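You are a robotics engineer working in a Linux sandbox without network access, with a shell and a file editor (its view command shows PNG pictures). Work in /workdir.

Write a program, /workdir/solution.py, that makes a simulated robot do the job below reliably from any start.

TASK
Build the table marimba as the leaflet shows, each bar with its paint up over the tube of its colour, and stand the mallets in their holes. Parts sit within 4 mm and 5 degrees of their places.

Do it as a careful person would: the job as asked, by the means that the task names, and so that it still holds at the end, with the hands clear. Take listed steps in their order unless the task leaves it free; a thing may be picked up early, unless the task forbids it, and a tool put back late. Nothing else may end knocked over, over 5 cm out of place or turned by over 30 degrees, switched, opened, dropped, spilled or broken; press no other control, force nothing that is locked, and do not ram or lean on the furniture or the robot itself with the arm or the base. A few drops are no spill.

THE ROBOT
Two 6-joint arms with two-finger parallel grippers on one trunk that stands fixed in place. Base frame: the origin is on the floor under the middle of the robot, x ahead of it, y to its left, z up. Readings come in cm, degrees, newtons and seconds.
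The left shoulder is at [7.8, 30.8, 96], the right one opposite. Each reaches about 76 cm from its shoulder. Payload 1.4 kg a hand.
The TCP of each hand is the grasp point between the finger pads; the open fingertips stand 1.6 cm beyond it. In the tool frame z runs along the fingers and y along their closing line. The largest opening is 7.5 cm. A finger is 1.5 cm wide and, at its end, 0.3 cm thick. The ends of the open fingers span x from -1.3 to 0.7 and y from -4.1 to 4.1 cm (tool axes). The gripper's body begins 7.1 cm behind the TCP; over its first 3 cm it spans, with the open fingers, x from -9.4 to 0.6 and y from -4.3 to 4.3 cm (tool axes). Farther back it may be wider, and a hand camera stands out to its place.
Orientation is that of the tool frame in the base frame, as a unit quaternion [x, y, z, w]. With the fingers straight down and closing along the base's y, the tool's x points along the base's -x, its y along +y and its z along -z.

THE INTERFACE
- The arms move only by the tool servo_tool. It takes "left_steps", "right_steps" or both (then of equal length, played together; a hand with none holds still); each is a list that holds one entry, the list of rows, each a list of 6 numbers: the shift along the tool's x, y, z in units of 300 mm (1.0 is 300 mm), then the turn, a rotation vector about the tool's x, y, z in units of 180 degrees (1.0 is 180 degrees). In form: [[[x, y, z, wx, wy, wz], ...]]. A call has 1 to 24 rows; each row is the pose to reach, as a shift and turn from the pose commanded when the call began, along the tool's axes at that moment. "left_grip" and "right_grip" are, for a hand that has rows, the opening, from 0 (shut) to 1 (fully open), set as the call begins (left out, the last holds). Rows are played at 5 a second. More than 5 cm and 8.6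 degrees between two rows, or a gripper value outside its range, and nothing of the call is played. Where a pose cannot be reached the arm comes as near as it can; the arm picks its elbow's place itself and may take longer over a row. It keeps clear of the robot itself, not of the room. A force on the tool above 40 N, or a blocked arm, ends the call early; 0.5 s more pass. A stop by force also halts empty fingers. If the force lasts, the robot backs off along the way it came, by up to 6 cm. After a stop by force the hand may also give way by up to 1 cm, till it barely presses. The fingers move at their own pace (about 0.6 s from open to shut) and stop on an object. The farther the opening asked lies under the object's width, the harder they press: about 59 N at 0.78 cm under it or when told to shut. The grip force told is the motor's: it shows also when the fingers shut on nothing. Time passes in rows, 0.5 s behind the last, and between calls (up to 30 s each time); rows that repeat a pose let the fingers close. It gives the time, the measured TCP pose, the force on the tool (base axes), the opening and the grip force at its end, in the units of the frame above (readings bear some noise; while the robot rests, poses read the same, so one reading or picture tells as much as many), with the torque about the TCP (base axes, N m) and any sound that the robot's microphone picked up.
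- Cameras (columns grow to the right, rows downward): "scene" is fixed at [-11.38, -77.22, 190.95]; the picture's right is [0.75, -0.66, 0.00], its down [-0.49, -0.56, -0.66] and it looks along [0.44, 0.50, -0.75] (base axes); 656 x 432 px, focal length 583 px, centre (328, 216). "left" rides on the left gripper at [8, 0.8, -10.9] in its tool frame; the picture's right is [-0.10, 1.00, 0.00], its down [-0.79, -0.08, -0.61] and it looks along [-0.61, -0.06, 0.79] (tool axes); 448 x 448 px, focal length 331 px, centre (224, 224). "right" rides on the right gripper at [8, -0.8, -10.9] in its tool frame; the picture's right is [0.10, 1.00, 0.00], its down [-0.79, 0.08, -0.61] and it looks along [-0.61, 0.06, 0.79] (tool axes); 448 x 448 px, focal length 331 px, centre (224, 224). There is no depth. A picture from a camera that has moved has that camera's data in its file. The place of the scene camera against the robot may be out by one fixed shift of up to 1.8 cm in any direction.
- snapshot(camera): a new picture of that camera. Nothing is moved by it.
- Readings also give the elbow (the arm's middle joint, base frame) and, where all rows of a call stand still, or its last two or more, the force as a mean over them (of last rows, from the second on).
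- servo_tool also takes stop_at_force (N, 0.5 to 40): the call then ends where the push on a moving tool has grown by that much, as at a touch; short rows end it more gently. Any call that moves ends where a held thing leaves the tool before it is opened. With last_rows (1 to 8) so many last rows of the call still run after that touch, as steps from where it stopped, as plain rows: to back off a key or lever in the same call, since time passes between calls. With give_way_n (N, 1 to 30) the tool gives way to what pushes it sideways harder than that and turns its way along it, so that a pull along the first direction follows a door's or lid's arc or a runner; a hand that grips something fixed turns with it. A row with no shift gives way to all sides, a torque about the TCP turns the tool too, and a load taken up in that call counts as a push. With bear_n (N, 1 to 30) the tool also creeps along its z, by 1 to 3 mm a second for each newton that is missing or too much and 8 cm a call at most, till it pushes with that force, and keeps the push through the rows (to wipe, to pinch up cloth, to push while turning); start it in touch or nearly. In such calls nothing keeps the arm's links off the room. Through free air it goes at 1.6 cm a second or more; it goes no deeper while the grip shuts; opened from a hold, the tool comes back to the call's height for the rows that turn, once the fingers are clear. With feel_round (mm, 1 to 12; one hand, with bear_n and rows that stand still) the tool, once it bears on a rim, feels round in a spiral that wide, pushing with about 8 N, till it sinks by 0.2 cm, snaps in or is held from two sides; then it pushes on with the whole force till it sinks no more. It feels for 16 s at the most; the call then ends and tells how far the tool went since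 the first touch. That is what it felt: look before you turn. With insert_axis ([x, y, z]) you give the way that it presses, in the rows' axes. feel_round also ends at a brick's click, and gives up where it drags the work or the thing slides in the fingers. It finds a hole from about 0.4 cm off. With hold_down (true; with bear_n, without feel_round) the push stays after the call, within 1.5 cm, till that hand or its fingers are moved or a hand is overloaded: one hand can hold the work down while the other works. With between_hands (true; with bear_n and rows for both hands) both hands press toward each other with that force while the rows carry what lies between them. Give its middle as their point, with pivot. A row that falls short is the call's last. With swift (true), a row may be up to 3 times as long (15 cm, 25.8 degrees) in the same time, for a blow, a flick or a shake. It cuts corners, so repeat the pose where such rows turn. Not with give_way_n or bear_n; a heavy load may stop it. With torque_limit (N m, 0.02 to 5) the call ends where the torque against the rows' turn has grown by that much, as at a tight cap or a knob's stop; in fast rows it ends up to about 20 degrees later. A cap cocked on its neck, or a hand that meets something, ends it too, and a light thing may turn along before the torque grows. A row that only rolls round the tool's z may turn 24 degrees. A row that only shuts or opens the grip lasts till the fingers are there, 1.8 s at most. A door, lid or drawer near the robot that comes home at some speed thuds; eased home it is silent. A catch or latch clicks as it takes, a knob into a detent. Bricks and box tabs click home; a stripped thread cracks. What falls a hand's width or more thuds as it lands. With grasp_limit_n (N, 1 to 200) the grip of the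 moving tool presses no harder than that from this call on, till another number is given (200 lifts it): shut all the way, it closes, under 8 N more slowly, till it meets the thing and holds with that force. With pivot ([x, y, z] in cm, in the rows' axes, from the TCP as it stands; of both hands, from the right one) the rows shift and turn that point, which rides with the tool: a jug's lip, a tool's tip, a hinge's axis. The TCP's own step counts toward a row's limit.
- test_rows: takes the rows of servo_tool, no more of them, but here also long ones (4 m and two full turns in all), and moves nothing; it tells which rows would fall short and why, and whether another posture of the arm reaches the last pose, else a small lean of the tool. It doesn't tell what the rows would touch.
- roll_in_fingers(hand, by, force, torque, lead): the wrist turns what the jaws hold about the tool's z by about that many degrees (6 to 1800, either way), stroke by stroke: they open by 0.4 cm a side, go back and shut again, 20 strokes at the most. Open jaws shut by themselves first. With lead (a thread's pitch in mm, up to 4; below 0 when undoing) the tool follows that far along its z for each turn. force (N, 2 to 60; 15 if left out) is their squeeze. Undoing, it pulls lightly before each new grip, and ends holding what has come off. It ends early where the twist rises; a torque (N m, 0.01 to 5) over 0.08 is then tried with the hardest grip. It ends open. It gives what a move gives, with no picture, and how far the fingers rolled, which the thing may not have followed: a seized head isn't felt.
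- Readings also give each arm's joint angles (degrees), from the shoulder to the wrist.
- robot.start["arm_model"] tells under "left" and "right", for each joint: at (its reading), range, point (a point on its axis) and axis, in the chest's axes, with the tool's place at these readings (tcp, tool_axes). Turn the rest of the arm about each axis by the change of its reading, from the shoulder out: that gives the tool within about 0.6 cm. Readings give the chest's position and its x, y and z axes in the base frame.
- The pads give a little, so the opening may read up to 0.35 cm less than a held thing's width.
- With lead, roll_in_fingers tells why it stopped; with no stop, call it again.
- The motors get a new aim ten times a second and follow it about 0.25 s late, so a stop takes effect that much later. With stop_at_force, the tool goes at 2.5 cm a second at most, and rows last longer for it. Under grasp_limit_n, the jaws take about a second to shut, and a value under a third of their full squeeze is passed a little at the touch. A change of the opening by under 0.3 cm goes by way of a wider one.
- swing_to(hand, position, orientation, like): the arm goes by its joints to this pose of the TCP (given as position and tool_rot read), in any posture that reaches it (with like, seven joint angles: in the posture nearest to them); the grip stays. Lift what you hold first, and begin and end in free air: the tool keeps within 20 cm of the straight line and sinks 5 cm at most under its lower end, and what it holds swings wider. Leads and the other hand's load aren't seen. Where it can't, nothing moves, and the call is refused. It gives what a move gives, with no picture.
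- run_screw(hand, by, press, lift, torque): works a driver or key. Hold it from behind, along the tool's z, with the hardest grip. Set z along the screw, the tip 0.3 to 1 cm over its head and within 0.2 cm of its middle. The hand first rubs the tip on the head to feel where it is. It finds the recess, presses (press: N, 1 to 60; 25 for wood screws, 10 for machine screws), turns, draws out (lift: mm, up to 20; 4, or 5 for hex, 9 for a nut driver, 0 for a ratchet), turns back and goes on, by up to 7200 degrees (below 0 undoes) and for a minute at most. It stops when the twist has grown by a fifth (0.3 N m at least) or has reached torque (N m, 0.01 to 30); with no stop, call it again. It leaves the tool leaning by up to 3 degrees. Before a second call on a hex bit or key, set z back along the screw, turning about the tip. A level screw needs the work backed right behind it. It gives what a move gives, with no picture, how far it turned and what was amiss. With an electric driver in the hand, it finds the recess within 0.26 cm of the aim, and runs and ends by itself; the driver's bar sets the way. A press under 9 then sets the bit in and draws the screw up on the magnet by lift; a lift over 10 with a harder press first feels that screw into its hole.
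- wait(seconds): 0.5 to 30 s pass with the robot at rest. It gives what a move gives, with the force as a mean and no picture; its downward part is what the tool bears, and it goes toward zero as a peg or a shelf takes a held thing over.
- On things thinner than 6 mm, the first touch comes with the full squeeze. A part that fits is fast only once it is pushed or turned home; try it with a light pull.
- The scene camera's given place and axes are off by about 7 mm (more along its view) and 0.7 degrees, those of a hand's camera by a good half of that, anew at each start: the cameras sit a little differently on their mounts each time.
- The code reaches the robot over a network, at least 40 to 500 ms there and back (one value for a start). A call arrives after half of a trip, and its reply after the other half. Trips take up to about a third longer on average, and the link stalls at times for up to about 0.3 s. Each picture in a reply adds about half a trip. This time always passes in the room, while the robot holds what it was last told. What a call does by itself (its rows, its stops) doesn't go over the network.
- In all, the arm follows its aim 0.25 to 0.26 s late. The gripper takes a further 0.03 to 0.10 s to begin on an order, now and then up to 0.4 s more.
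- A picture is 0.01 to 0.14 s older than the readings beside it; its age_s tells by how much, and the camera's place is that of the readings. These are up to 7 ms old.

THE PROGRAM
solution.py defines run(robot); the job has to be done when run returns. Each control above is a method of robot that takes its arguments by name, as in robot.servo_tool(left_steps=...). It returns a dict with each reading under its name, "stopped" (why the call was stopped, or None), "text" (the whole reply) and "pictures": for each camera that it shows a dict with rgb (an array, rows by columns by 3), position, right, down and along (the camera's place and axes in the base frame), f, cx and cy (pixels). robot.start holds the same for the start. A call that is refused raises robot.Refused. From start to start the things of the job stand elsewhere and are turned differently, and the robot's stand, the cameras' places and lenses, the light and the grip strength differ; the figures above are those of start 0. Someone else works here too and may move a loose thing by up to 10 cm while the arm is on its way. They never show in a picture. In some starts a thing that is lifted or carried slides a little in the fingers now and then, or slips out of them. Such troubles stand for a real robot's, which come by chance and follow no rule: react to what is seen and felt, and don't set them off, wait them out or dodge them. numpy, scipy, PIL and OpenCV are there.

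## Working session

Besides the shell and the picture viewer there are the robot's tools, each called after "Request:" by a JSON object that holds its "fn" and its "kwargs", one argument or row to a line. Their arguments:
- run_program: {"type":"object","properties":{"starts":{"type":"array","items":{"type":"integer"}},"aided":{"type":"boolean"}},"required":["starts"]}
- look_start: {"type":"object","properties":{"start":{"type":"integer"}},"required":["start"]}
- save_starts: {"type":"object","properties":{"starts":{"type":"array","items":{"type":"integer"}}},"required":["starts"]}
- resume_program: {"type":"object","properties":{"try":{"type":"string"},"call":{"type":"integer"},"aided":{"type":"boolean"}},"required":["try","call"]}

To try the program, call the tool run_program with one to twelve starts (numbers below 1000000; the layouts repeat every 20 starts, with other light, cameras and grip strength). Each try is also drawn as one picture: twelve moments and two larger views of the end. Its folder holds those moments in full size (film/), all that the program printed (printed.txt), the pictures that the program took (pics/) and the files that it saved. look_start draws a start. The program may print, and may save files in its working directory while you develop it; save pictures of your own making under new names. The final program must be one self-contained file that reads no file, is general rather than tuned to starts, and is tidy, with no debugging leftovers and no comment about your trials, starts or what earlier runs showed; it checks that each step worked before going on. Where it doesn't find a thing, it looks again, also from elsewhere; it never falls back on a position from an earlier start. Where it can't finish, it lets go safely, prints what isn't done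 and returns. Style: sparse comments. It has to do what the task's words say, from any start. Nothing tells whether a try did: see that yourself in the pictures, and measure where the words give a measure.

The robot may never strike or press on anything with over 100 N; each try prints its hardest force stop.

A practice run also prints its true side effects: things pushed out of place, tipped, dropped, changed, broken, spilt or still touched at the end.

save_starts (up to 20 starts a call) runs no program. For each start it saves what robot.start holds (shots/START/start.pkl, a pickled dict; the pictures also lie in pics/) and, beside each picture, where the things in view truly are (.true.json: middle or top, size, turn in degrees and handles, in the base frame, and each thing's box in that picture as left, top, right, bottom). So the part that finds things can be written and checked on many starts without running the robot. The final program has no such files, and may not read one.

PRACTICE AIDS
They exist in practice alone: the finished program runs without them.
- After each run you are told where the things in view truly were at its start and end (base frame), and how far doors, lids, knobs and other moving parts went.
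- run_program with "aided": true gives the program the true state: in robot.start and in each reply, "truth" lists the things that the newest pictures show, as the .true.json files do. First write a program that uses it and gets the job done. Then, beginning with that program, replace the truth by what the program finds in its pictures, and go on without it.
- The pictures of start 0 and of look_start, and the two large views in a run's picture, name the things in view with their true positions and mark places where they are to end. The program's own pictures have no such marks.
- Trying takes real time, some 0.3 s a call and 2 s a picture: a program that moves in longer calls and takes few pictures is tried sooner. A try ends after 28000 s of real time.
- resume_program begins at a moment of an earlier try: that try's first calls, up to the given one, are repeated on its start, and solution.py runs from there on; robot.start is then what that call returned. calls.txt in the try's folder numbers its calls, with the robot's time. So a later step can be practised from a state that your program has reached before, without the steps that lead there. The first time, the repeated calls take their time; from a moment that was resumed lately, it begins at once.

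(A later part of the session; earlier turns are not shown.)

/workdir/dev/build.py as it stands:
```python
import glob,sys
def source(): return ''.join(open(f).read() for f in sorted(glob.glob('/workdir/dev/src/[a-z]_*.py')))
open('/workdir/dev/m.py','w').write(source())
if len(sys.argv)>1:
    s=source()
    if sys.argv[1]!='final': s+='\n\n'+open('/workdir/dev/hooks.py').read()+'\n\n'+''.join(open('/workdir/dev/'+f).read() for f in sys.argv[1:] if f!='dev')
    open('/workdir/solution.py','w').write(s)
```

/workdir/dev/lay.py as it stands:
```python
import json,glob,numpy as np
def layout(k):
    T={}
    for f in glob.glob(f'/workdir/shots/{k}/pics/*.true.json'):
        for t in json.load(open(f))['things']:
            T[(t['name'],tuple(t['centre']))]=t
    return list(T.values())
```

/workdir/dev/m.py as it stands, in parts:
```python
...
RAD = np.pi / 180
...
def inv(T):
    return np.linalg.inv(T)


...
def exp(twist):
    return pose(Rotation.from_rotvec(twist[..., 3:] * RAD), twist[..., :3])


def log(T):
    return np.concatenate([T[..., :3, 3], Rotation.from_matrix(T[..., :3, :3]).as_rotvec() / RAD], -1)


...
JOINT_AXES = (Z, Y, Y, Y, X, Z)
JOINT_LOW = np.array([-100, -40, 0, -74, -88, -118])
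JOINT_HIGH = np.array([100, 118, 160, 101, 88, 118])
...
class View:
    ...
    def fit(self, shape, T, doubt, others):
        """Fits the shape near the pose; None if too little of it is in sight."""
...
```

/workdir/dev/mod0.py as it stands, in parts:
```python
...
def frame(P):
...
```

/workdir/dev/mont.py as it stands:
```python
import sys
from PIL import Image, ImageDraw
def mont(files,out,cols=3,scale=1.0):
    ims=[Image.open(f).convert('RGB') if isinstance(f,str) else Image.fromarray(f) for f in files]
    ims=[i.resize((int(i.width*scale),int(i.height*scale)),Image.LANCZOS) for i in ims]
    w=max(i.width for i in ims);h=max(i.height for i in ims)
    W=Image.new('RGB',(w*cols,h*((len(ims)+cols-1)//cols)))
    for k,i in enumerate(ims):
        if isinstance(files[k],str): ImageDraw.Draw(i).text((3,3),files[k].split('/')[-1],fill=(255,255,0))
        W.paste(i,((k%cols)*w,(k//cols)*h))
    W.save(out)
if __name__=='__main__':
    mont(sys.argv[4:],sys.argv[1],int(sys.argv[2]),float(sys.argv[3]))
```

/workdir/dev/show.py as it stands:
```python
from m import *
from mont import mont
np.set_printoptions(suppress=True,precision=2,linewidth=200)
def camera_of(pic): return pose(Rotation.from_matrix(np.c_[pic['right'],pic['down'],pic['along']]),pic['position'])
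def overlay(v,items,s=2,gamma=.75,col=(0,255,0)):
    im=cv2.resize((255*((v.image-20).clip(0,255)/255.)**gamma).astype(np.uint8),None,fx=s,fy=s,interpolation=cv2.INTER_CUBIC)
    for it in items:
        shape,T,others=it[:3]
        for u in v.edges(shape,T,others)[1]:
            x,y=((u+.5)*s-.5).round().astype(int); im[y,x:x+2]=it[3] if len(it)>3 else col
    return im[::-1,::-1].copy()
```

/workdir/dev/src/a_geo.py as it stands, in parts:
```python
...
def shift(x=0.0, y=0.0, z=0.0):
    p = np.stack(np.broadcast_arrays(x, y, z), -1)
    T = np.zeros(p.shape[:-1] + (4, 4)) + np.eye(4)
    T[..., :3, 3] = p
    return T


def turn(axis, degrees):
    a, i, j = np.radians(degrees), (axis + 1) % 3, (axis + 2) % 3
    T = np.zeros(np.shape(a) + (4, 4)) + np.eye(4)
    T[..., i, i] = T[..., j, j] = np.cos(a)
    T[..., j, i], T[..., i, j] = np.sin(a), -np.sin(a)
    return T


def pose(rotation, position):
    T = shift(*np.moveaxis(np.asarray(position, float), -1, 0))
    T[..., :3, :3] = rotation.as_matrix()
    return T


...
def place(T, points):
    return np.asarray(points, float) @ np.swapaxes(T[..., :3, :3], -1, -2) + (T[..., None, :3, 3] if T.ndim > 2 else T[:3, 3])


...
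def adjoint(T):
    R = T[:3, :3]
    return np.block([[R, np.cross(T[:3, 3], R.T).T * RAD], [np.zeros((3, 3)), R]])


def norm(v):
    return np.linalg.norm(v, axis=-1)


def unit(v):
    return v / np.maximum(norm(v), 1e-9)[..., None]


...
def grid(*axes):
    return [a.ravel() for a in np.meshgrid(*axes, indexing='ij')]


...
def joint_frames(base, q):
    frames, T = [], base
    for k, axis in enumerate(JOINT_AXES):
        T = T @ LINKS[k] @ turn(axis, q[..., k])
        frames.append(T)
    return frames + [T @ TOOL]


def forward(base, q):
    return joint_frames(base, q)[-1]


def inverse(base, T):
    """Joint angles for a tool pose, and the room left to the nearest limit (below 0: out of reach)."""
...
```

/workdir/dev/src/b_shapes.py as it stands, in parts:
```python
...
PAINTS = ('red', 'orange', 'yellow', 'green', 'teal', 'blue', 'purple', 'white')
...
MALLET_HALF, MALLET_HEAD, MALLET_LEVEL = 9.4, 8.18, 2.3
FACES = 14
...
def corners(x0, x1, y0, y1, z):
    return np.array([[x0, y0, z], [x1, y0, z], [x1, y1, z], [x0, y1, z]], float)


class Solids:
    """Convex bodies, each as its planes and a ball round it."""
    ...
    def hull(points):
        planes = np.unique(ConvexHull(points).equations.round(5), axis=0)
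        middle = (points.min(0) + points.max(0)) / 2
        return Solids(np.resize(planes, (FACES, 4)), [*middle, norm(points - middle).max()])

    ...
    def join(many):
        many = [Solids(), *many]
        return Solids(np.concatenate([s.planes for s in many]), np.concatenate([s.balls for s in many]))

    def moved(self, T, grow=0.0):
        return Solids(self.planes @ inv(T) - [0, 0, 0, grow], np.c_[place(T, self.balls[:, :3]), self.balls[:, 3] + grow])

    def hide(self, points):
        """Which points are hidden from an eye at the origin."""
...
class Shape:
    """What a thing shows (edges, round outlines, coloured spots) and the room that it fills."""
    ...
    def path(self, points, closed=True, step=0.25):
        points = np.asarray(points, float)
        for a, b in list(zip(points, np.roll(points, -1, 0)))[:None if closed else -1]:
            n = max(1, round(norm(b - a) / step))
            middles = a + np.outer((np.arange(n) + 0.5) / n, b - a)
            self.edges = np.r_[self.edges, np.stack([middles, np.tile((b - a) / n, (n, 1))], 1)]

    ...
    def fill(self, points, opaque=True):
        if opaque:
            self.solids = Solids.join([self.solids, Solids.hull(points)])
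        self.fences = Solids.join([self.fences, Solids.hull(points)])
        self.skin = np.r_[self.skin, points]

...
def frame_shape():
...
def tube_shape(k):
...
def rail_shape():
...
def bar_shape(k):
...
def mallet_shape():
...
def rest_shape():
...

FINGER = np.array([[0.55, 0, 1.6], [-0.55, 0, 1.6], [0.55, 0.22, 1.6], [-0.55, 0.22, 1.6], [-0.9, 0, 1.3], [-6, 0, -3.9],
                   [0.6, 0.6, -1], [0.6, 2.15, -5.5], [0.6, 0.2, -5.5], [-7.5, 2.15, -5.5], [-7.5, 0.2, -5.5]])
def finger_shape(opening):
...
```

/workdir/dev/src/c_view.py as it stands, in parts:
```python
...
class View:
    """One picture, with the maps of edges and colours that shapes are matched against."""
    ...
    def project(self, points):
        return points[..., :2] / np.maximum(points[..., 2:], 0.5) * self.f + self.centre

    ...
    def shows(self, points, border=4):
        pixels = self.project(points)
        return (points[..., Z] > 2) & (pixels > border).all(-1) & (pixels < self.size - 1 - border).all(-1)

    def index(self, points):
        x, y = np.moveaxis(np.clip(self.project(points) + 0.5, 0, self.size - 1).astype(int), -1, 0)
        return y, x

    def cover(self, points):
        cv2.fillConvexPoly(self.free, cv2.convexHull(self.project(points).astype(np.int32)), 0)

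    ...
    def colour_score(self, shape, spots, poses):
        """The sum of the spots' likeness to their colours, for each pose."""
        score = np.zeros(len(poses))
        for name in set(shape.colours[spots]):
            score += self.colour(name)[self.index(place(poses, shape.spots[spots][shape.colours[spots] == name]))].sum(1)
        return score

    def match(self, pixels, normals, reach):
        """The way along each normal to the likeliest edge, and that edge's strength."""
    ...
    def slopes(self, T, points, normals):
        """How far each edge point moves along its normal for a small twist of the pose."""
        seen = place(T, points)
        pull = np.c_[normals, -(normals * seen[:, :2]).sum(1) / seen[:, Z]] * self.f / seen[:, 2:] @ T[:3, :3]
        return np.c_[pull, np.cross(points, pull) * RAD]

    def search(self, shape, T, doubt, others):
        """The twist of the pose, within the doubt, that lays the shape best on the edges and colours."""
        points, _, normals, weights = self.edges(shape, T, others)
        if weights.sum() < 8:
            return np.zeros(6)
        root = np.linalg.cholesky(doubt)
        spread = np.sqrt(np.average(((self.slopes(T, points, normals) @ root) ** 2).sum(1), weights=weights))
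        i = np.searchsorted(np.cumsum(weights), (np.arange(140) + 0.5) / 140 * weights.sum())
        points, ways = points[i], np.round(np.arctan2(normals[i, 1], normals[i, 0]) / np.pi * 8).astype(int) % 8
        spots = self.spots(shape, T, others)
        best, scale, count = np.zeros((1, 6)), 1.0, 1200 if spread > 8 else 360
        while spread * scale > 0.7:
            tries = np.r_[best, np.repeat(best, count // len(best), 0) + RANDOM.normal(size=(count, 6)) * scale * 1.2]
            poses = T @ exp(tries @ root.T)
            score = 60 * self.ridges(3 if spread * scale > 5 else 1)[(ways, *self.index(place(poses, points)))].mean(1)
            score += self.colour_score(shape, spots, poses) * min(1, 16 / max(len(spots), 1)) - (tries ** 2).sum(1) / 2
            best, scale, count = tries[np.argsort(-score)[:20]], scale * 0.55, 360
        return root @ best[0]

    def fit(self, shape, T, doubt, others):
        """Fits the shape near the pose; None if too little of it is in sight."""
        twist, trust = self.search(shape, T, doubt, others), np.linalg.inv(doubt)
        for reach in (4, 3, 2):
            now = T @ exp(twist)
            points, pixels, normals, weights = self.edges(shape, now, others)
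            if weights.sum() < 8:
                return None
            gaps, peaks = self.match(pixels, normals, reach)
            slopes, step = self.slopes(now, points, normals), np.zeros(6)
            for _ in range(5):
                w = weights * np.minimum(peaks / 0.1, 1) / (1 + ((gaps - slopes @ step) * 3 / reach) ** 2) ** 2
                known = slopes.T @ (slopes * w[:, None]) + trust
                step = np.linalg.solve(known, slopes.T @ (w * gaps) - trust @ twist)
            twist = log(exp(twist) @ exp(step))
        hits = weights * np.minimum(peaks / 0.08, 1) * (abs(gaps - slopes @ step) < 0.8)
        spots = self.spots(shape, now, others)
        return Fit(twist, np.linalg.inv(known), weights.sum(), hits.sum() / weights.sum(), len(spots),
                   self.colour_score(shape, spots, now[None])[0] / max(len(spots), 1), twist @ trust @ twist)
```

View /workdir/tmp/a.png

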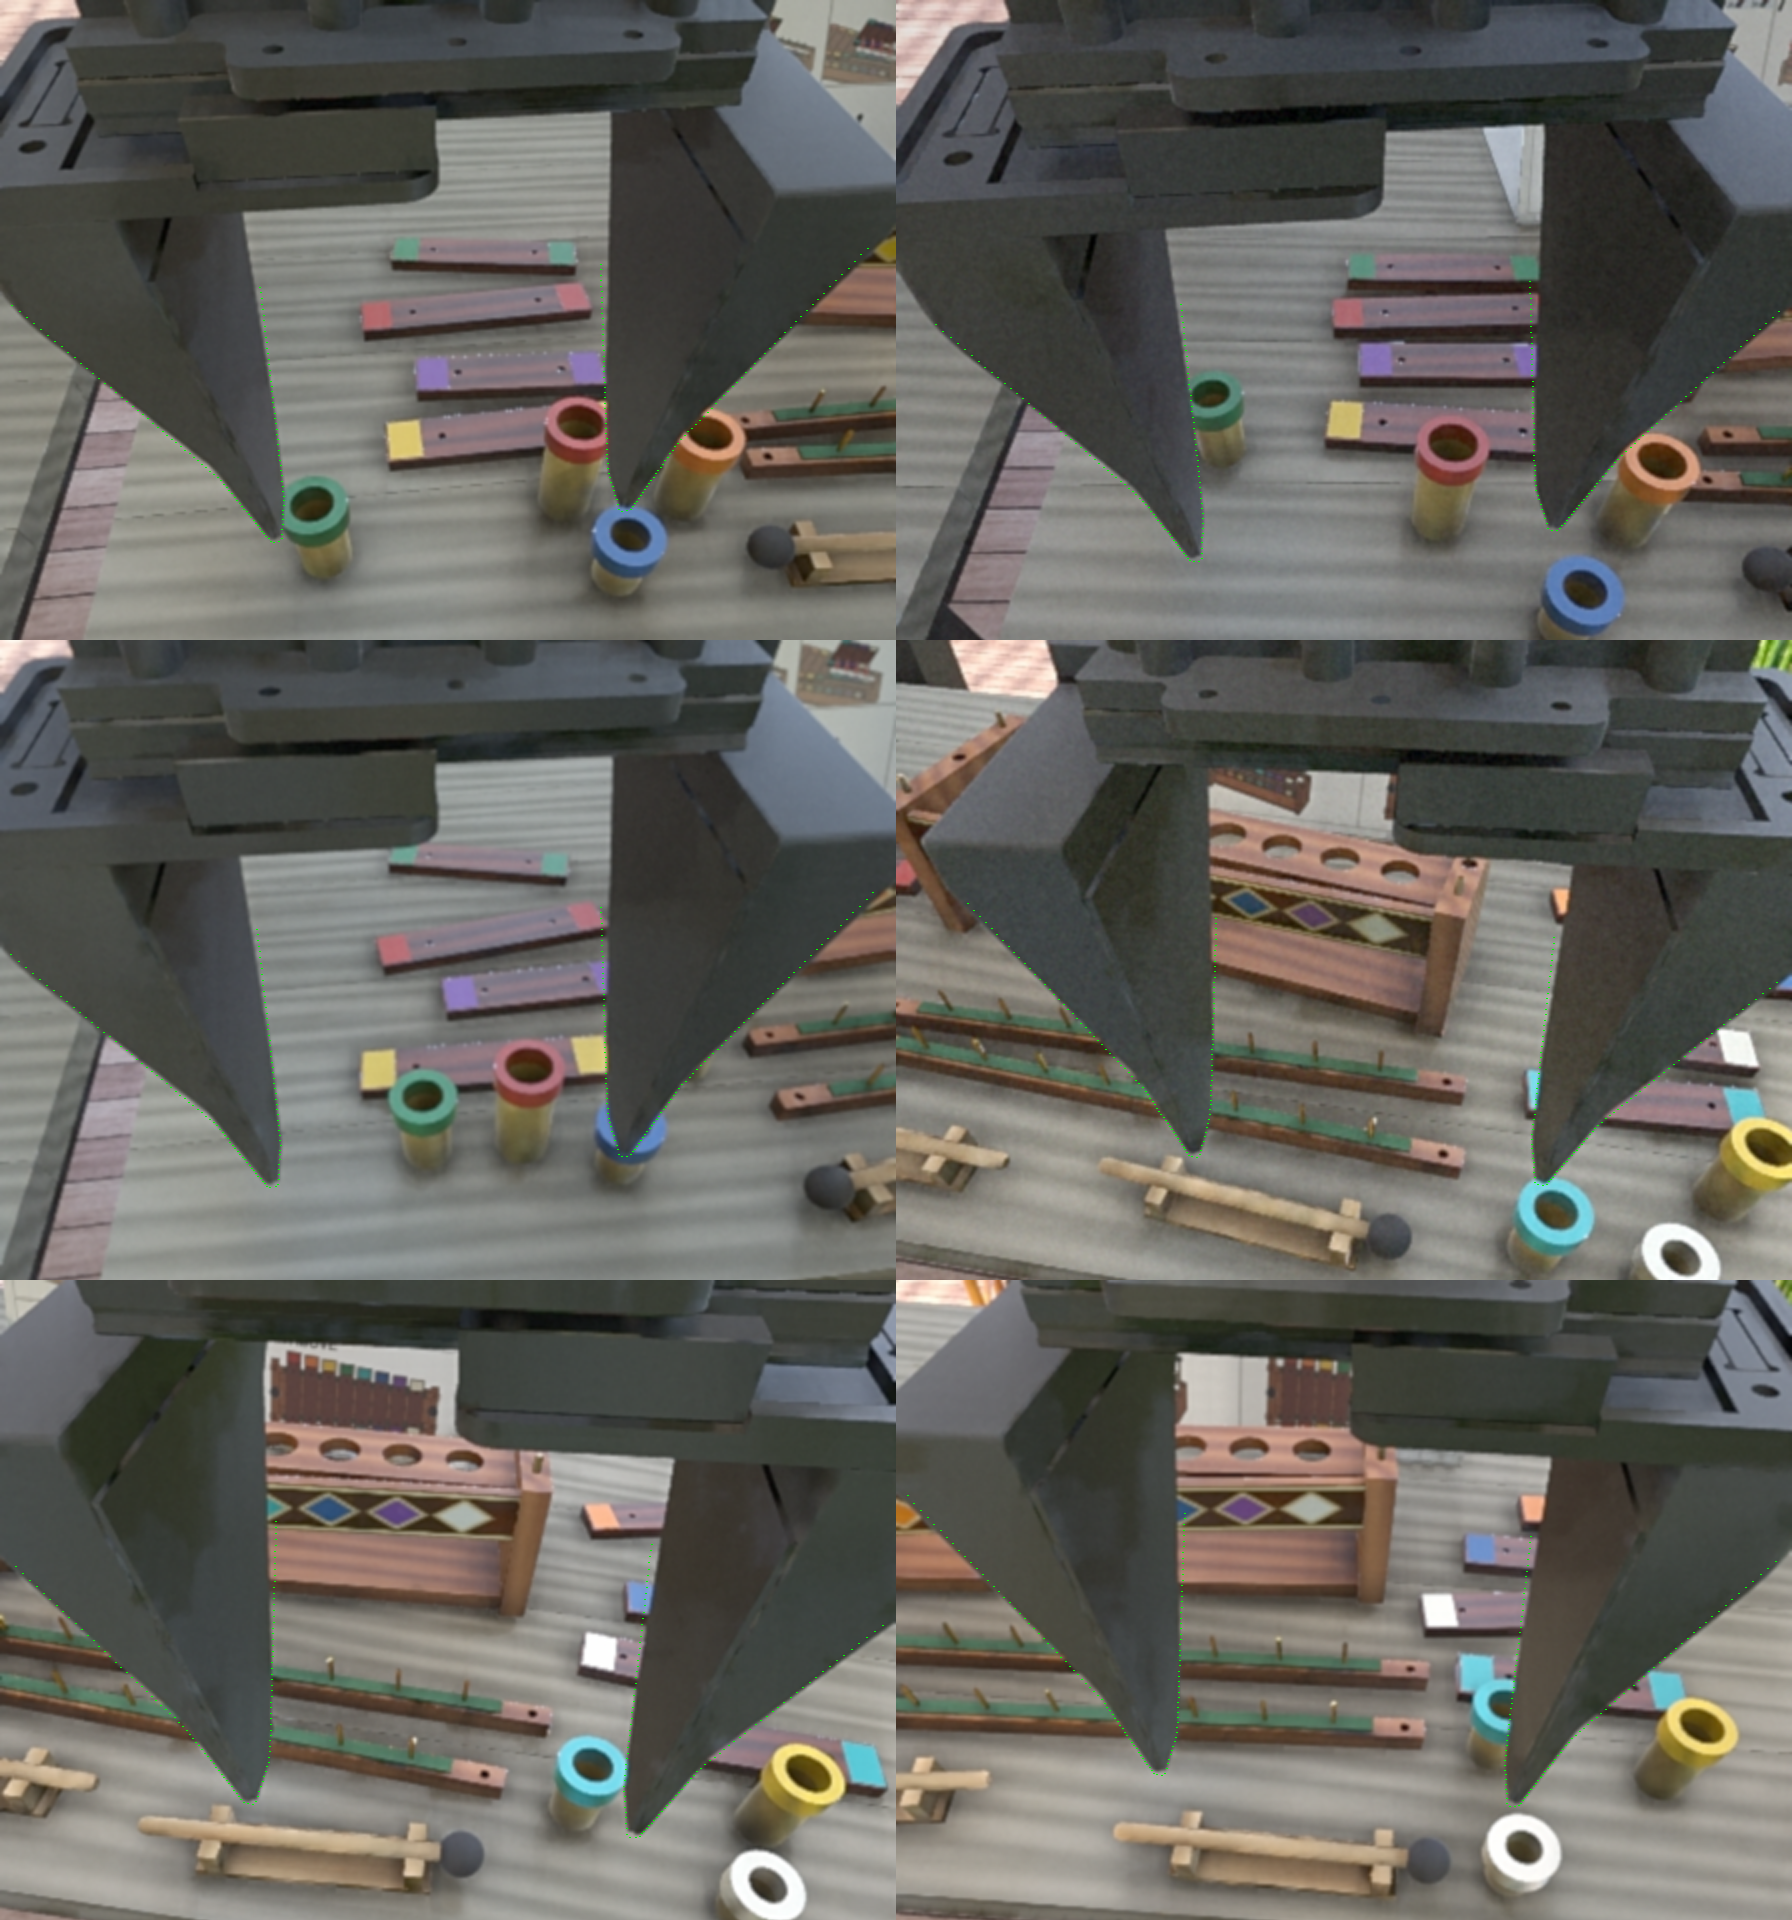

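```bash
cd /workdir/dev; cat > t_fing2.py <<'E'
from show import *
import pickle,m
def tool(r,c): return pose(Rotation.from_quat(r[c+'_tool_rot']),r[c+'_position'])
H={}
for c in('left','right'):
  for k in range(20):
    r=pickle.load(open(f'../shots/{k}/start.pkl','rb')); pic=r['pictures'][c]; v=View(pic)
    T=inv(camera_of(pic))@tool(r,c); H[c,k]=dict(T=T,V=[(v,7.5)])
    H[c,k]['x']=v.fit(finger_shape(7.5),T,np.diag(np.array([.4,.4,.4,.5,.5,.5])**2),Solids()).twist
for k in(0,4,7):
    L=pickle.load(open(f'../runs/005_start{k}/log.pkl','rb'))
    for l in L[11:21]: H[l['cam'],k]['V'].append((View(l['pic']),l['w']))
O=np.array([[.6,2.15,-5.5],[.6,.6,-1],[.55,.22,1.6],[.55,0,1.6],[-.55,0,1.6],[-.9,0,1.3],[-3,0,-.8],[-6,0,-3.9]],float); O0=O.copy()
sig=np.array([[.3,.3,.001],[.1,.2,.3],[.05,.1,.02],[.05,.02,.02],[.1,.02,.02],[.3,.02,.3],[.001,.3,.5],[.001,.5,.5]])
def pts(O,w):
    X=[];D=[];W=[]
    for s in(1,-1):
        f=(O+[0,w/2,0])*[1,s,1]
        for j,n in enumerate((30,20,2,6,4,14,14)):
            if w<1 and j>2: continue
            t=(np.arange(n)[:,None]+.5)/n; X.append(f[j]+t*(f[j+1]-f[j])); D.append(np.tile(f[j+1]-f[j],(n,1))/n)
    return np.concatenate(X),np.concatenate(D)
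for r in(5,4,3,3,2,2,2):
    n=O.size; A=np.diag(1/sig.ravel()**2); b=-(O-O0).ravel()/sig.ravel()**2; back=[]; q=[]
    for h in H.values():
        T=h['T']@exp(h['x']); pr=1/np.array([.4,.4,.4,.4,.4,.4])**2; KK=np.diag(pr); kb=-pr*h['x']; JK=np.zeros((n,6))
        for v,w in h['V']:
            X,D=pts(O,w); ok=v.shows(place(T,X)); X,D=X[ok],D[ok]; u=v.project(place(T,X)); al=(v.project(place(T,X+D/100))-u)*100; nn=unit(al[:,::-1]*[1,-1])
            d,g=v.match(u,nn,r); ww=np.minimum(norm(al)/4,1)*np.minimum(g/.1,1)/(1+(d*3/r)**2)**2; q.append(np.mean(abs(d)<.8))
            K=v.slopes(T,X,nn); J=np.array([((v.project(place(T,pts(O+1e-3*e.reshape(-1,3),w)[0][ok]))-u)*nn).sum(1)*1e3 for e in np.eye(n)]).T
            A+=J.T@(J*ww[:,None]); b+=J.T@(ww*d); KK+=K.T@(K*ww[:,None]); kb+=K.T@(ww*d); JK+=J.T@(K*ww[:,None])
        Ki=np.linalg.inv(KK); A-=JK@Ki@JK.T; b-=JK@Ki@kb; back.append((Ki,JK,kb))
    x=np.linalg.solve(A,b); O+=x.reshape(-1,3)
    for h,(Ki,JK,kb) in zip(H.values(),back): h['x']=h['x']+Ki@(kb-JK.T@x)
    E=np.array([h['x'] for h in H.values()]); print(np.mean(q),E.mean(0),E.std(0))
print(O); print({k:h['x'] for k,h in H.items() if len(h['V'])>1})
E
python t_fing2.py
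```

```text
0.5058189116086881 [ 0.04 -0.03 -0.07 -0.03  0.    0.02] [0.33 0.26 0.45 0.27 0.19 0.16]
0.6774611463464386 [-0.03 -0.03 -0.05 -0.04  0.    0.01] [0.33 0.27 0.46 0.28 0.2  0.15]
0.7527658945700871 [-0.07 -0.03 -0.03 -0.04  0.01  0.01] [0.33 0.27 0.46 0.29 0.21 0.16]
0.7646106517047944 [-0.1  -0.03 -0.02 -0.04  0.01  0.01] [0.34 0.27 0.46 0.28 0.21 0.17]
0.7965610919861833 [-0.09 -0.03 -0.02 -0.03  0.01  0.01] [0.34 0.27 0.46 0.28 0.2  0.17]
0.7992430459825852 [-0.1  -0.03 -0.02 -0.03  0.01  0.01] [0.34 0.27 0.46 0.27 0.2  0.17]
0.801171261408197 [-0.1  -0.03 -0.02 -0.03  0.01  0.01] [0.34 0.27 0.46 0.27 0.2  0.17]
[[ 0.94  2.27 -5.5 ]
 [ 0.67  0.75 -1.15]
 [ 0.65  0.27  1.6 ]
 [ 0.57  0.02  1.6 ]
 [-0.45  0.02  1.6 ]
 [-1.58  0.01  0.37]
 [-3.    0.1  -1.33]
 [-6.    0.09 -3.83]]
{('left', 0): array([-0.26, -0.06,  0.12,  0.2 , -0.11, -0.15]), ('left', 4): array([-0.19,  0.31, -0.61,  0.07, -0.13, -0.46]), ('left', 7): array([ 0.27,  0.02, -0.93,  0.39, -0.13, -0.04]), ('right', 0): array([-0.3 , -0.43,  0.31,  0.44, -0.08,  0.31]), ('right', 4): array([-0.11, -0.17, -0.26, -0.13, -0.26, -0.04]), ('right', 7): array([-0.17, -0.13,  0.04,  0.33, -0.06, -0.19])}
```

```bash
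cd /workdir/dev/src; python - <<'E'
s=open('b_shapes.py').read()
i=s.index('FINGER = np.array')
s=s[:i]+'''FINGER = np.array([[0.84, 2.27, -5.5], [0.57, 0.75, -1.15], [0.55, 0.27, 1.6], [0.47, 0.02, 1.6], [-0.55, 0.02, 1.6],
                   [-1.68, 0.01, 0.37], [-3.1, 0.1, -1.33], [-6.1, 0.09, -3.83],
                   [0.6, 0.2, -5.5], [-7.5, 0.1, -5.5], [-7.5, 2.2, -5.5], [-0.55, 0.25, 1.6]])


def finger_shape(opening):
    s = Shape()
    for side in (1, -1):
        f = (FINGER + [0, opening / 2, 0]) * [1, side, 1]
        s.fill(f[[1, 2, 3, 4, 5, 6, 8, 11]])
        s.fill(f[[0, 1, 6, 7, 8, 9, 10]])
        s.path(f[:8], False, 0.12)
    s.fill(np.r_[corners(-9.4, 0.9, -7, 7, -5.6), corners(-9.4, 0.9, -7, 7, -13)])
    return s

'''
s=s.replace("        planes = np.unique(ConvexHull(points).equations.round(5), axis=0)\n","        planes = np.unique(ConvexHull(points).equations.round(5), axis=0)\n        assert len(planes) <= FACES\n")
open('b_shapes.py','w').write(s)
E
cat > d_belief.py <<'E'

# ---------------------------------------------------------------- what is where

class Belief:
    """A Kalman filter over the errors of the arms, the cameras and the things."""

    def __init__(self):
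        self.nodes, self.P = [], np.zeros((0, 0))

    def add(self, node):
        self.nodes.append(node)
        self.P = np.pad(self.P, (0, 6))
        return slice(len(self.P) - 6, len(self.P))

    def fade(self, slot, keep, noise):
        self.P[slot] *= keep
        self.P[:, slot] *= keep
        self.P[slot, slot] += noise

    def link(self, thing, camera):
        """How the errors bear on the thing's pose as the camera sees it, and the doubt about that pose."""
        A = adjoint(inv(thing.world())) @ (thing.jacobian() - camera.jacobian())
        return A, A @ self.P @ A.T + spread(0.02, 0.12)

    def learn(self, A, doubt, fit):
        gain = self.P @ A.T @ np.linalg.inv(doubt)
        self.P = self.P - gain @ (doubt - fit.doubt) @ gain.T
        self.P = (self.P + self.P.T) / 2
        change = gain @ fit.twist
        for node in self.nodes:
            node.correct(change[node.slot])


def spread(move, rotate):
    return np.diag(np.r_[np.broadcast_to(move, 3), np.broadcast_to(rotate, 3)] ** 2.0)


class Node:
    """A pose that rides on another one."""

    def __init__(self, belief, parent, T, noise):
        self.belief, self.slot = belief, belief.add(self)
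        self.attach(parent, T, noise)

    def attach(self, parent, T, noise):
        self.parent, self.T = parent, T
        self.belief.fade(self.slot, 0, noise)

    def loosen(self, noise):
        self.belief.fade(self.slot, 1, noise)

    def world(self):
        return self.parent.world() @ self.T if self.parent else self.T

    def jacobian(self):
        J = self.parent.jacobian() if self.parent else np.zeros((6, len(self.belief.P)))
        J[:, self.slot] = adjoint(self.world())
        return J

    def correct(self, change):
        self.T = self.T @ exp(change)


class Joints:
    """The tool's pose by the joint readings, their unknown offsets and the play of the first joint."""
    PLAY = 0.17

    def __init__(self, belief, base, q):
        self.belief, self.slot, self.base, self.q = belief, belief.add(self), base, q
        self.offset, self.play = np.zeros(6), 0.0
        belief.fade(self.slot, 0, np.diag([0.7, 0.8, 1.0, 2.5, 2.5, 2.5]) ** 2)

    def move(self, q):
        self.play = np.clip(self.play - (q[0] - self.q[0]), -self.PLAY, self.PLAY)
        self.q = q

    def true(self):
        return self.q + self.offset + [self.play, 0, 0, 0, 0, 0]

    def world(self):
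        return forward(self.base, self.true())

    def jacobian(self):
        J = np.zeros((6, len(self.belief.P)))
        J[:, self.slot] = np.array([adjoint(T)[:, 3 + a] for T, a in zip(joint_frames(self.base, self.true()), JOINT_AXES)]).T
        return J

    def correct(self, change):
        self.offset = self.offset + change


class Thing(Node):
    def __init__(self, belief, kind, number, shape):
        super().__init__(belief, None, np.eye(4), 0)
        self.kind, self.number, self.shape = kind, number, shape
        self.name = f'{PAINTS[number]} {kind}' if kind in ('tube', 'bar') else kind
        self.found, self.seat = False, None

    def set_on(self, parent, T, move, rotate):
        """Attaches it with doubts that are given along the parent's axes."""
        axes = np.kron(np.eye(2), T[:3, :3])
        self.attach(parent, T, axes.T @ spread(move, rotate) @ axes)
        self.found = True

E
cat > e_arm.py <<'E'

# ---------------------------------------------------------------- arms

FULL_OPENING = 7.5
MOUNT_TURN = {1: (-28.47, -31.36, 91.82), -1: (-30.58, -27.7, 81.12)}
DRAG = np.array([0.22, 0.8, 0.33, 0.44, 0.41, 0.35])  # joint friction: how far each joint trails its command
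SAG = np.array([0, -0.11, 0, 0, 0, 0])


def camera_pose(picture):
    return pose(Rotation.from_matrix(np.c_[picture['right'], picture['down'], picture['along']]), picture['position'])


def tool_pose(reply, name):
    return pose(Rotation.from_quat(reply[name + '_tool_rot']), reply[name + '_position'])


def hand_balls(opening, side):
    """Balls (x, y, z, radius) that fill the hand, in the tool's frame."""
    edges = [(0, 1, 4), (1, 2, 5), (3, 8, 8), (4, 5, 3), (5, 7, 5), (11, 10, 6), (0, 10, 4)]
    finger = np.concatenate([np.linspace(FINGER[a], FINGER[b], n) for a, b, n in edges]) + [0, opening / 2, 0]
    body = np.c_[tuple(grid([-0.9, -4.4, -7.9], [-2.9, 0, 2.9], [-7.8, -11]))]
    balls = [np.c_[np.r_[finger, finger * [1, -1, 1]], np.zeros(2 * len(finger))], np.c_[body, np.full(len(body), 1.9)],
             [[8.4, 0.8 * side, -11.4, 1.7], [5.5, 0.4 * side, -12, 1.3], [2.5, 0, -12, 1.5], [-4.4, 0, -15.5, 4.2]]]
    return np.concatenate(balls)


class Arm:
    def __init__(self, belief, start, name):
        self.name, self.side = name, 1 if name == 'left' else -1
        self.base = shift(6, 30 * self.side, 96)
        self.command = tool_pose(start, name)
        self.mount = exp(np.r_[8, 0.8 * self.side, -10.9, MOUNT_TURN[self.side]])
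        self.joints = Joints(belief, self.base, inverse(self.base, self.command)[0])
        self.hand = Node(belief, self.joints, np.eye(4), spread(0.2, 0.3))
        self.camera = Node(belief, self.hand, self.mount, spread(0.4, 0.3))
        self.held, self.fingers_seen = None, 0
        self.read(start)

    def read(self, reply):
        self.opening, self.force = reply[self.name + '_width'], np.array(reply[self.name + '_force'])
        self.moved_to(tool_pose(reply, self.name))

    def moved_to(self, reading):
        """Takes a new reading. What the offsets don't explain is known less well the farther the arm went."""
        q = inverse(self.base, reading)[0]
        way = abs(q - self.joints.q).max()
        keep = np.exp(-way / 30 - min(way, 0.5) / 25)
        self.joints.move(q)
        self.hand.T = exp(keep * log(self.hand.T))
        self.hand.belief.fade(self.hand.slot, keep, (1 - keep ** 2) * spread(0.2, 0.3))

    def pose(self):
        return self.hand.world()

    def solve(self, T):
        """True joint angles for true hand poses, and the room to the limits of the motors."""
        q, room = inverse(self.base, T @ inv(self.hand.T))
        motor = q - self.joints.offset
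        room = np.minimum(room, np.minimum(motor - JOINT_LOW, JOINT_HIGH - motor)[..., [0, 1, 3, 4, 5]].min(-1))
        return q, room

    def at(self, q):
        return forward(self.base, q) @ self.hand.T

    def balls(self, T, opening=None):
        """Centres and radii of the balls that fill the arm at a stack of hand poses."""
        hand = hand_balls(self.opening if opening is None else opening, self.side)
        frames = joint_frames(self.base, self.solve(T)[0])
        elbow, wrist, swivel = (frames[k][..., :3, 3] for k in (2, 3, 4))
        links = [swivel, (swivel + wrist) / 2] + [wrist + (elbow - wrist) * t for t in np.linspace(0, 1, 6)]
        return np.concatenate([place(T, hand[:, :3]), np.stack(links, -2)], -2), np.r_[hand[:, 3], [4.2] * len(links)]

    def commands(self, path):
        """Tool poses to command for a path of true joint angles. They lead by the friction and end by easing off."""
        way, true, play = [], self.joints.true(), np.array([self.joints.play, 0, 0, 0, 0, 0])
        lead = np.zeros(6)
        for q in path:
            going = abs(q - true) > 0.02
            lead = np.where(going, np.sign(q - true), lead)
            true = np.where(going, q, true)
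            play[0] = -Joints.PLAY * lead[0] if going[0] else play[0]
            motor = true - self.joints.offset - play + SAG
            way.append(motor + lead * DRAG)
        way = np.array(way + [way[-1], motor])
        way[:, 2] = np.maximum(way[:, 2], 4)
        return forward(self.base, way)

E
cat > f_world.py <<'E'

# ---------------------------------------------------------------- seeing

TABLE_TINT = np.array([0.04, 0.03, -0.07], np.float32)
LYING = turn(Y, 90)
STANCES = {'mallet': shift(z=MALLET_LEVEL) @ LYING}


class World:
    def __init__(self, robot):
        self.robot, self.belief = robot, Belief()
        self.arms = [Arm(self.belief, robot.start, name) for name in ('left', 'right')]
        self.table = Node(self.belief, None, shift(z=74.5), spread((0, 0, 1.5), 0))
        self.frame = Thing(self.belief, 'frame', 0, frame_shape())
        self.tubes = [Thing(self.belief, 'tube', k, tube_shape(k)) for k in range(8)]
        self.rails = [Thing(self.belief, 'rail', k, rail_shape()) for k in range(2)]
        self.bars = [Thing(self.belief, 'bar', k, bar_shape(k)) for k in range(8)]
        self.mallets = [Thing(self.belief, 'mallet', k, mallet_shape()) for k in range(2)]
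        self.rests = [Thing(self.belief, 'rest', k, rest_shape()) for k in range(2)]
        self.things = [self.frame, *self.tubes, *self.rails, *self.bars, *self.mallets, *self.rests]
        self.tints = {}

    def known(self, but=()):
        return [t for t in self.things if t.found and t not in but]

    def look(self, arm, wanted=()):
        """Takes a picture and updates all that it shows. Returns the things that it showed for certain."""
        picture = self.robot.snapshot(camera=arm.name)['pictures'][arm.name]
        arm.moved_to(camera_pose(picture) @ inv(arm.mount))
        return self.digest(arm, View(picture), wanted)

    def digest(self, arm, view, wanted):
        self.find_fingers(arm, view)
        self.balance(arm, view)
        seen, eye = [], inv(arm.camera.world())
        shares = {t: view.shows(place(eye @ t.world(), t.shape.edges[::4, 0] if len(t.shape.edges) else t.shape.spots)).mean()
                  for t in self.known()}
        for thing in sorted(shares, key=lambda t: (t is not self.frame, norm((eye @ t.world())[:3, 3]))):
            if shares[thing] > 0.02 and self.measure(arm, view, thing):
                seen.append(thing)
        for thing in wanted:
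            if thing not in seen and self.seek(arm, view, thing, seen):
                seen.append(thing)
        return seen

    def find_fingers(self, arm, view):
        """The fingers in the picture tell where the camera sits on the hand."""
        fingers = finger_shape(arm.opening)
        if arm.fingers_seen < 8 and arm.opening > 4 and not arm.held:
            A, doubt = self.belief.link(arm.hand, arm.camera)
            fit = view.fit(fingers, inv(arm.camera.T), doubt, Solids())
            if fit and fit.edges > 0.45:
                self.belief.learn(A, doubt, fit)
                arm.fingers_seen += 1
        view.fingers = fingers.solids.moved(inv(arm.camera.T), 0.1)
        for points in np.split(fingers.skin, [8, 15, 23, 30]):
            view.cover(place(inv(arm.camera.T), points))
        view.maps.clear()

    def blinds(self, arm, view, thing=None):
        eye = inv(arm.camera.world())
        return Solids.join([view.fingers] + [t.shape.solids.moved(eye @ t.world()) for t in self.known([thing])])

    def on_table(self, arm, view, step, height=0.0):
        """Points of a grid above the table that lie in the picture."""
        x, y = grid(np.arange(26, 86, step), np.arange(-70, 70, step))
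        points = np.c_[x, y, np.full(len(x), height)]
        seen = place(inv(arm.camera.world()) @ self.table.world(), points)
        ok = view.shows(seen) & (norm(seen) < 75)
        return points[ok], seen[ok]

    def balance(self, arm, view):
        """Colours are judged against that of the table."""
        points, seen = self.on_table(arm, view, 1.5)
        seen = seen[(points[:, X] > 36) & (points[:, X] < 76) & (abs(points[:, Y]) < 48)]
        seen = seen[~self.blinds(arm, view).hide(seen)]
        if len(seen) > 60 or arm.name not in self.tints:
            samples = view.image[view.index(seen)] if len(seen) > 60 else view.image[view.free > 0]
            self.tints[arm.name] = np.median(np.log(samples), 0) - TABLE_TINT
        view.tint = self.tints[arm.name]

    def believable(self, thing, fit, least=0.4):
        return bool(fit and fit.edges > least and fit.surprise < 40 and (fit.spots < 4 or fit.colour > -0.2))

    def measure(self, arm, view, thing):
        A, doubt = self.belief.link(thing, arm.camera)
        fit = view.fit(thing.shape, inv(arm.camera.world()) @ thing.world(), doubt, self.blinds(arm, view, thing))
        if self.believable(thing, fit) and fit.length > 15:
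            self.belief.learn(A, doubt, fit)
            return fit

    def guesses(self, arm, view, thing, stance):
        """The few poses on the table at which the thing's colours fit the picture best."""
        camera = inv(self.table.world()) @ arm.camera.world()
        shape, round_one = thing.shape, thing.kind == 'tube'
        x, y, _ = self.on_table(arm, view, 0.5 if round_one else 0.8, shape.spots[:, Z].max() if round_one else 0)[0].T
        if not len(x):
            return []
        yaws = {'frame': np.arange(-40, 41, 4), 'tube': [0], 'rail': np.arange(-90, 90, 2), 'mallet': np.arange(0, 360, 6)}
        yaws = yaws.get(thing.kind, np.arange(-90, 90, 6))
        facing = np.arctan2(y - camera[Y, 3], x - camera[X, 3]) / RAD * round_one
        places = inv(camera) @ shift(x, y) @ turn(Z, facing)
        spots = np.arange(len(shape.spots))
        if round_one:
            spots = spots[~shape.solids.moved(shift(15, 0, -25)).hide(shape.spots + [15, 0, -25])]
        rare = spots[shape.colours[spots] == shape.colours[0]] if thing.kind != 'frame' else spots
        stances = turn(Z, yaws) @ stance
        scores = np.zeros((len(yaws), len(x)), np.float32)
        for k, T in enumerate(stances):
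            few = np.nonzero(view.colour_score(shape, rare[::max(1, len(rare) // 4)], places @ T) > 0.5)[0]
            scores[k, few] = view.colour_score(shape, spots, places[few] @ T)
        best = []
        while len(best) < 3 and scores.max() > 0.25 * len(spots):
            k, i = np.unravel_index(scores.argmax(), scores.shape)
            best.append(camera @ places[i] @ stances[k])
            scores[:, np.hypot(x - x[i], y - y[i]) < 2] = 0
        return best

    def seek(self, arm, view, thing, seen):
        """Looks for the thing anywhere on the table."""
        eye, free = inv(arm.camera.world()), view.free.copy()
        others = Solids.join([view.fingers] + [t.shape.solids.moved(eye @ t.world()) for t in seen])
        before = thing.parent, thing.T, thing.found, self.belief.P.copy()
        best = None
        for T in self.guesses(arm, view, thing, STANCES.get(thing.kind, np.eye(4))):
            thing.set_on(self.table, T, (3, 3, 0.03), (0.2, 0.2, 10))
            A, doubt = self.belief.link(thing, arm.camera)
            fit = view.fit(thing.shape, eye @ thing.world(), doubt, others, seeded=True)
            if self.believable(thing, fit, 0.45) and fit.colour > 0.3 and fit.spots >= 0.3 * len(thing.shape.spots):
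                twin = [t for t in self.known([thing]) if t.kind == thing.kind
                        and norm(t.world()[:3, 3] - (thing.world() @ exp(fit.twist))[:3, 3]) < 1.5]
                if not twin and (best is None or fit.edges + fit.colour > best[1].edges + best[1].colour):
                    best = T, fit
        thing.parent, thing.T, thing.found, self.belief.P = before
        if best:
            thing.set_on(self.table, best[0], (3, 3, 0.03), (0.2, 0.2, 10))
            self.belief.learn(*self.belief.link(thing, arm.camera), best[1])
            return best[1]

E
python - <<'E'
s=open('c_view.py').read()
s=s.replace("def search(self, shape, T, doubt, others):","def search(self, shape, T, doubt, others, seeded):")
s=s.replace("""        root = np.linalg.cholesky(doubt)
        spread = np.sqrt(np.average(((self.slopes(T, points, normals) @ root) ** 2).sum(1), weights=weights))
""","""        slopes = self.slopes(T, points, normals) * np.sqrt(weights / weights.sum())[:, None]
        root = np.linalg.cholesky(np.linalg.inv(np.linalg.inv(doubt) + seeded * slopes.T @ slopes / 12))
        reach = np.linalg.norm(slopes @ root)
""")
s=s.replace("spread > 8","reach > 5").replace("spread * scale","reach * scale")
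s=s.replace("def fit(self, shape, T, doubt, others):","def fit(self, shape, T, doubt, others, seeded=False):").replace("self.search(shape, T, doubt, others)","self.search(shape, T, doubt, others, seeded)")
open('c_view.py','w').write(s)
E
cd ..; python build.py; cat > t_w.py <<'E'
from show import *
import pickle,time,sys,m
from lay import layout
class R: pass
ims=[]
of=View.fit
def fit(s,shape,T,doubt,others,seeded=False):
    f=of(s,shape,T,doubt,others,seeded); s.__dict__.setdefault('fits',[]).append((shape,T,f,others)); return f
View.fit=fit
stats={}
for k in map(int,sys.argv[1:]):
    r=R(); r.start=pickle.load(open(f'../shots/{k}/start.pkl','rb')); w=World(r); names={id(t.shape):t.name for t in w.things}
    for a in w.arms:
        pic=r.start['pictures'][a.name]; v=View(pic); t0=time.time(); seen=w.digest(a,v,w.things); print(k,a.name,round(time.time()-t0,1),[t.name for t in seen],a.joints.offset,w.table.T[2,3].round(2))
        print('   ',' | '.join(f"{names.get(id(s),'fing')} {f.length:.0f} e{f.edges:.2f} c{f.colour:.2f}/{f.spots} s{f.surprise:.0f}" for s,T,f,o in v.fits if f))
        eye=inv(a.camera.world()); ims.append(overlay(v,[(t.shape,eye@t.world(),w.blinds(a,v,t)) for t in seen])[150:750])
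mont(ims,'../tmp/a.png',2,1)
E
python t_w.py 0 8 13
```

```text
0 left 1.6 ['green tube', 'blue tube', 'mallet'] [ 0.04 -0.16 -0.18 -0.59 -0.67  0.59] 74.07
    fing 155 e0.92 c0.00/0 s1 | orange tube 53 e0.89 c-0.12/17 s1 | green tube 65 e0.96 c0.83/20 s0 | blue tube 67 e0.96 c0.67/22 s0 | white bar 77 e0.27 c0.45/8 s0 | mallet 62 e0.23 c0.39/24 s0 | mallet 41 e0.81 c0.78/20 s1 | mallet 57 e0.20 c0.54/21 s0 | mallet 42 e0.81 c0.78/20 s0 | mallet 62 e0.23 c0.40/24 s0 | mallet 52 e0.22 c0.58/19 s1 | rest 147 e0.41 c0.64/6 s1 | rest 45 e0.36 c0.40/1 s0 | rest 144 e0.38 c1.00/6 s0 | rest 147 e0.42 c0.64/6 s1 | rest 43 e0.30 c0.46/1 s0 | rest 143 e0.31 c0.84/6 s0
0 right 1.6 ['mallet', 'teal tube', 'white tube', 'white bar', 'mallet', 'rest'] [ 0.19  0.13  0.25  0.6  -0.99  2.77] 74.14
    fing 149 e0.95 c0.00/0 s3 | mallet 29 e0.86 c0.61/6 s2 | yellow tube 64 e0.86 c0.21/17 s0 | teal tube 72 e0.91 c0.61/21 s0 | white tube 73 e0.92 c0.49/20 s0 | white tube 50 e0.29 c0.18/21 s0 | rail 175 e0.92 c1.00/8 s0 | rail 175 e0.92 c1.00/8 s0 | white bar 31 e0.80 c0.60/5 s2 | white bar 37 e0.46 c0.78/4 s0 | mallet 36 e0.57 c0.39/25 s0 | rest 160 e0.72 c0.60/8 s0 | rest 81 e0.29 c0.60/6 s0 | rest 87 e0.31 c0.62/5 s0 | rest 155 e0.74 c0.50/3 s0 | rest 87 e0.32 c0.54/5 s0 | rest 68 e0.29 c0.52/6 s0
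8 left 1.6 ['green tube', 'blue tube', 'rail', 'rail', 'mallet', 'rest'] [-0.05  0.21  0.21  1.87  0.97 -0.17] 74.03
    fing 145 e0.91 c0.00/0 s7 | green tube 76 e0.95 c0.76/22 s1 | blue tube 67 e0.93 c0.54/22 s0 | rail 171 e0.76 c0.73/13 s0 | rail 127 e0.94 c0.99/9 s0 | rail 180 e0.75 c0.60/12 s0 | purple bar 97 e0.98 c0.21/16 s0 | mallet 69 e0.87 c0.72/28 s0 | mallet 95 e0.25 c0.14/34 s0 | mallet 99 e0.14 c0.36/21 s1 | mallet 69 e0.86 c0.72/28 s0 | mallet 57 e0.49 c0.59/24 s1 | mallet 105 e0.21 c0.42/28 s0 | rest 136 e0.57 c1.00/8 s0 | rest 124 e0.30 c0.20/5 s0 | rest 98 e0.46 c0.73/6 s1 | rest 136 e0.58 c1.00/8 s0 | rest 83 e0.41 c1.00/3 s0 | rest 102 e0.33 c0.81/5 s0
8 right 1.4 ['mallet', 'rail', 'rail', 'rest', 'teal tube', 'white tube', 'teal bar', 'white bar', 'mallet'] [ 0.35 -0.18 -0.04 -1.52 -0.27  2.05] 74.09
    fing 154 e0.91 c0.00/0 s2 | mallet 24 e0.82 c0.76/4 s1 | rail 282 e0.85 c0.29/17 s3 | rail 293 e0.84 c0.76/18 s3 | rest 50 e0.59 c0.14/2 s1 | teal tube 73 e0.85 c0.69/22 s0 | purple tube 50 e0.90 c0.22/17 s0 | white tube 68 e0.94 c0.68/17 s0 | teal bar 111 e0.80 c0.64/14 s1 | white bar 46 e0.53 c0.38/11 s0 | white bar 78 e0.36 c0.36/16 s0 | white bar 59 e0.70 c0.25/8 s1 | mallet 88 e0.89 c0.65/28 s0 | rest 131 e0.26 c0.68/4 s0 | rest 95 e0.37 c0.91/4 s1 | rest 139 e0.28 c0.68/6 s0
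13 left 1.7 ['green tube', 'blue tube', 'white bar', 'rest'] [-0.02 -0.14 -0.18 -0.23  1.14 -0.16] 73.8
    fing 156 e0.90 c0.00/0 s2 | green tube 74 e0.96 c0.81/22 s1 | blue tube 55 e0.89 c0.64/20 s0 | white tube 60 e0.32 c0.01/22 s0 | white tube 68 e0.09 c0.24/22 s0 | white tube 53 e0.18 c0.18/22 s0 | white bar 105 e0.42 c0.09/16 s0 | white bar 61 e0.57 c0.49/9 s0 | white bar 25 e0.43 c0.92/3 s0 | mallet 90 e0.30 c0.40/29 s0 | mallet 72 e0.23 c0.58/28 s0 | mallet 65 e0.18 c0.49/21 s0 | mallet 90 e0.29 c0.41/29 s0 | mallet 72 e0.22 c0.52/28 s0 | mallet 56 e0.23 c0.55/19 s0 | rest 150 e0.29 c0.91/8 s0 | rest 181 e0.51 c0.67/8 s2 | rest 172 e0.16 c0.67/8 s0 | rest 148 e0.35 c0.95/8 s0 | rest 149 e0.17 c0.72/8 s0 | rest 73 e0.38 c1.00/4 s0
13 right 1.7 ['teal tube', 'white tube', 'rail', 'teal bar', 'mallet', 'rest'] [-0.01  0.43  0.51  1.67 -0.14  0.03] 73.95
    fing 157 e0.89 c0.00/0 s8 | teal tube 76 e0.87 c0.65/22 s1 | white tube 67 e0.78 c0.46/20 s0 | rail 266 e0.85 c0.79/15 s0 | rail 265 e0.84 c0.79/15 s0 | teal bar 87 e0.73 c0.78/11 s0 | mallet 98 e0.96 c0.68/27 s0 | mallet 98 e0.96 c0.68/27 s0 | rest 141 e0.25 c0.97/5 s0 | rest 152 e0.46 c1.00/6 s0 | rest 140 e0.29 c0.68/5 s0 | rest 133 e0.24 c0.94/5 s0 | rest 133 e0.48 c0.00/0 s0 | rest 134 e0.24 c0.78/5 s0
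```

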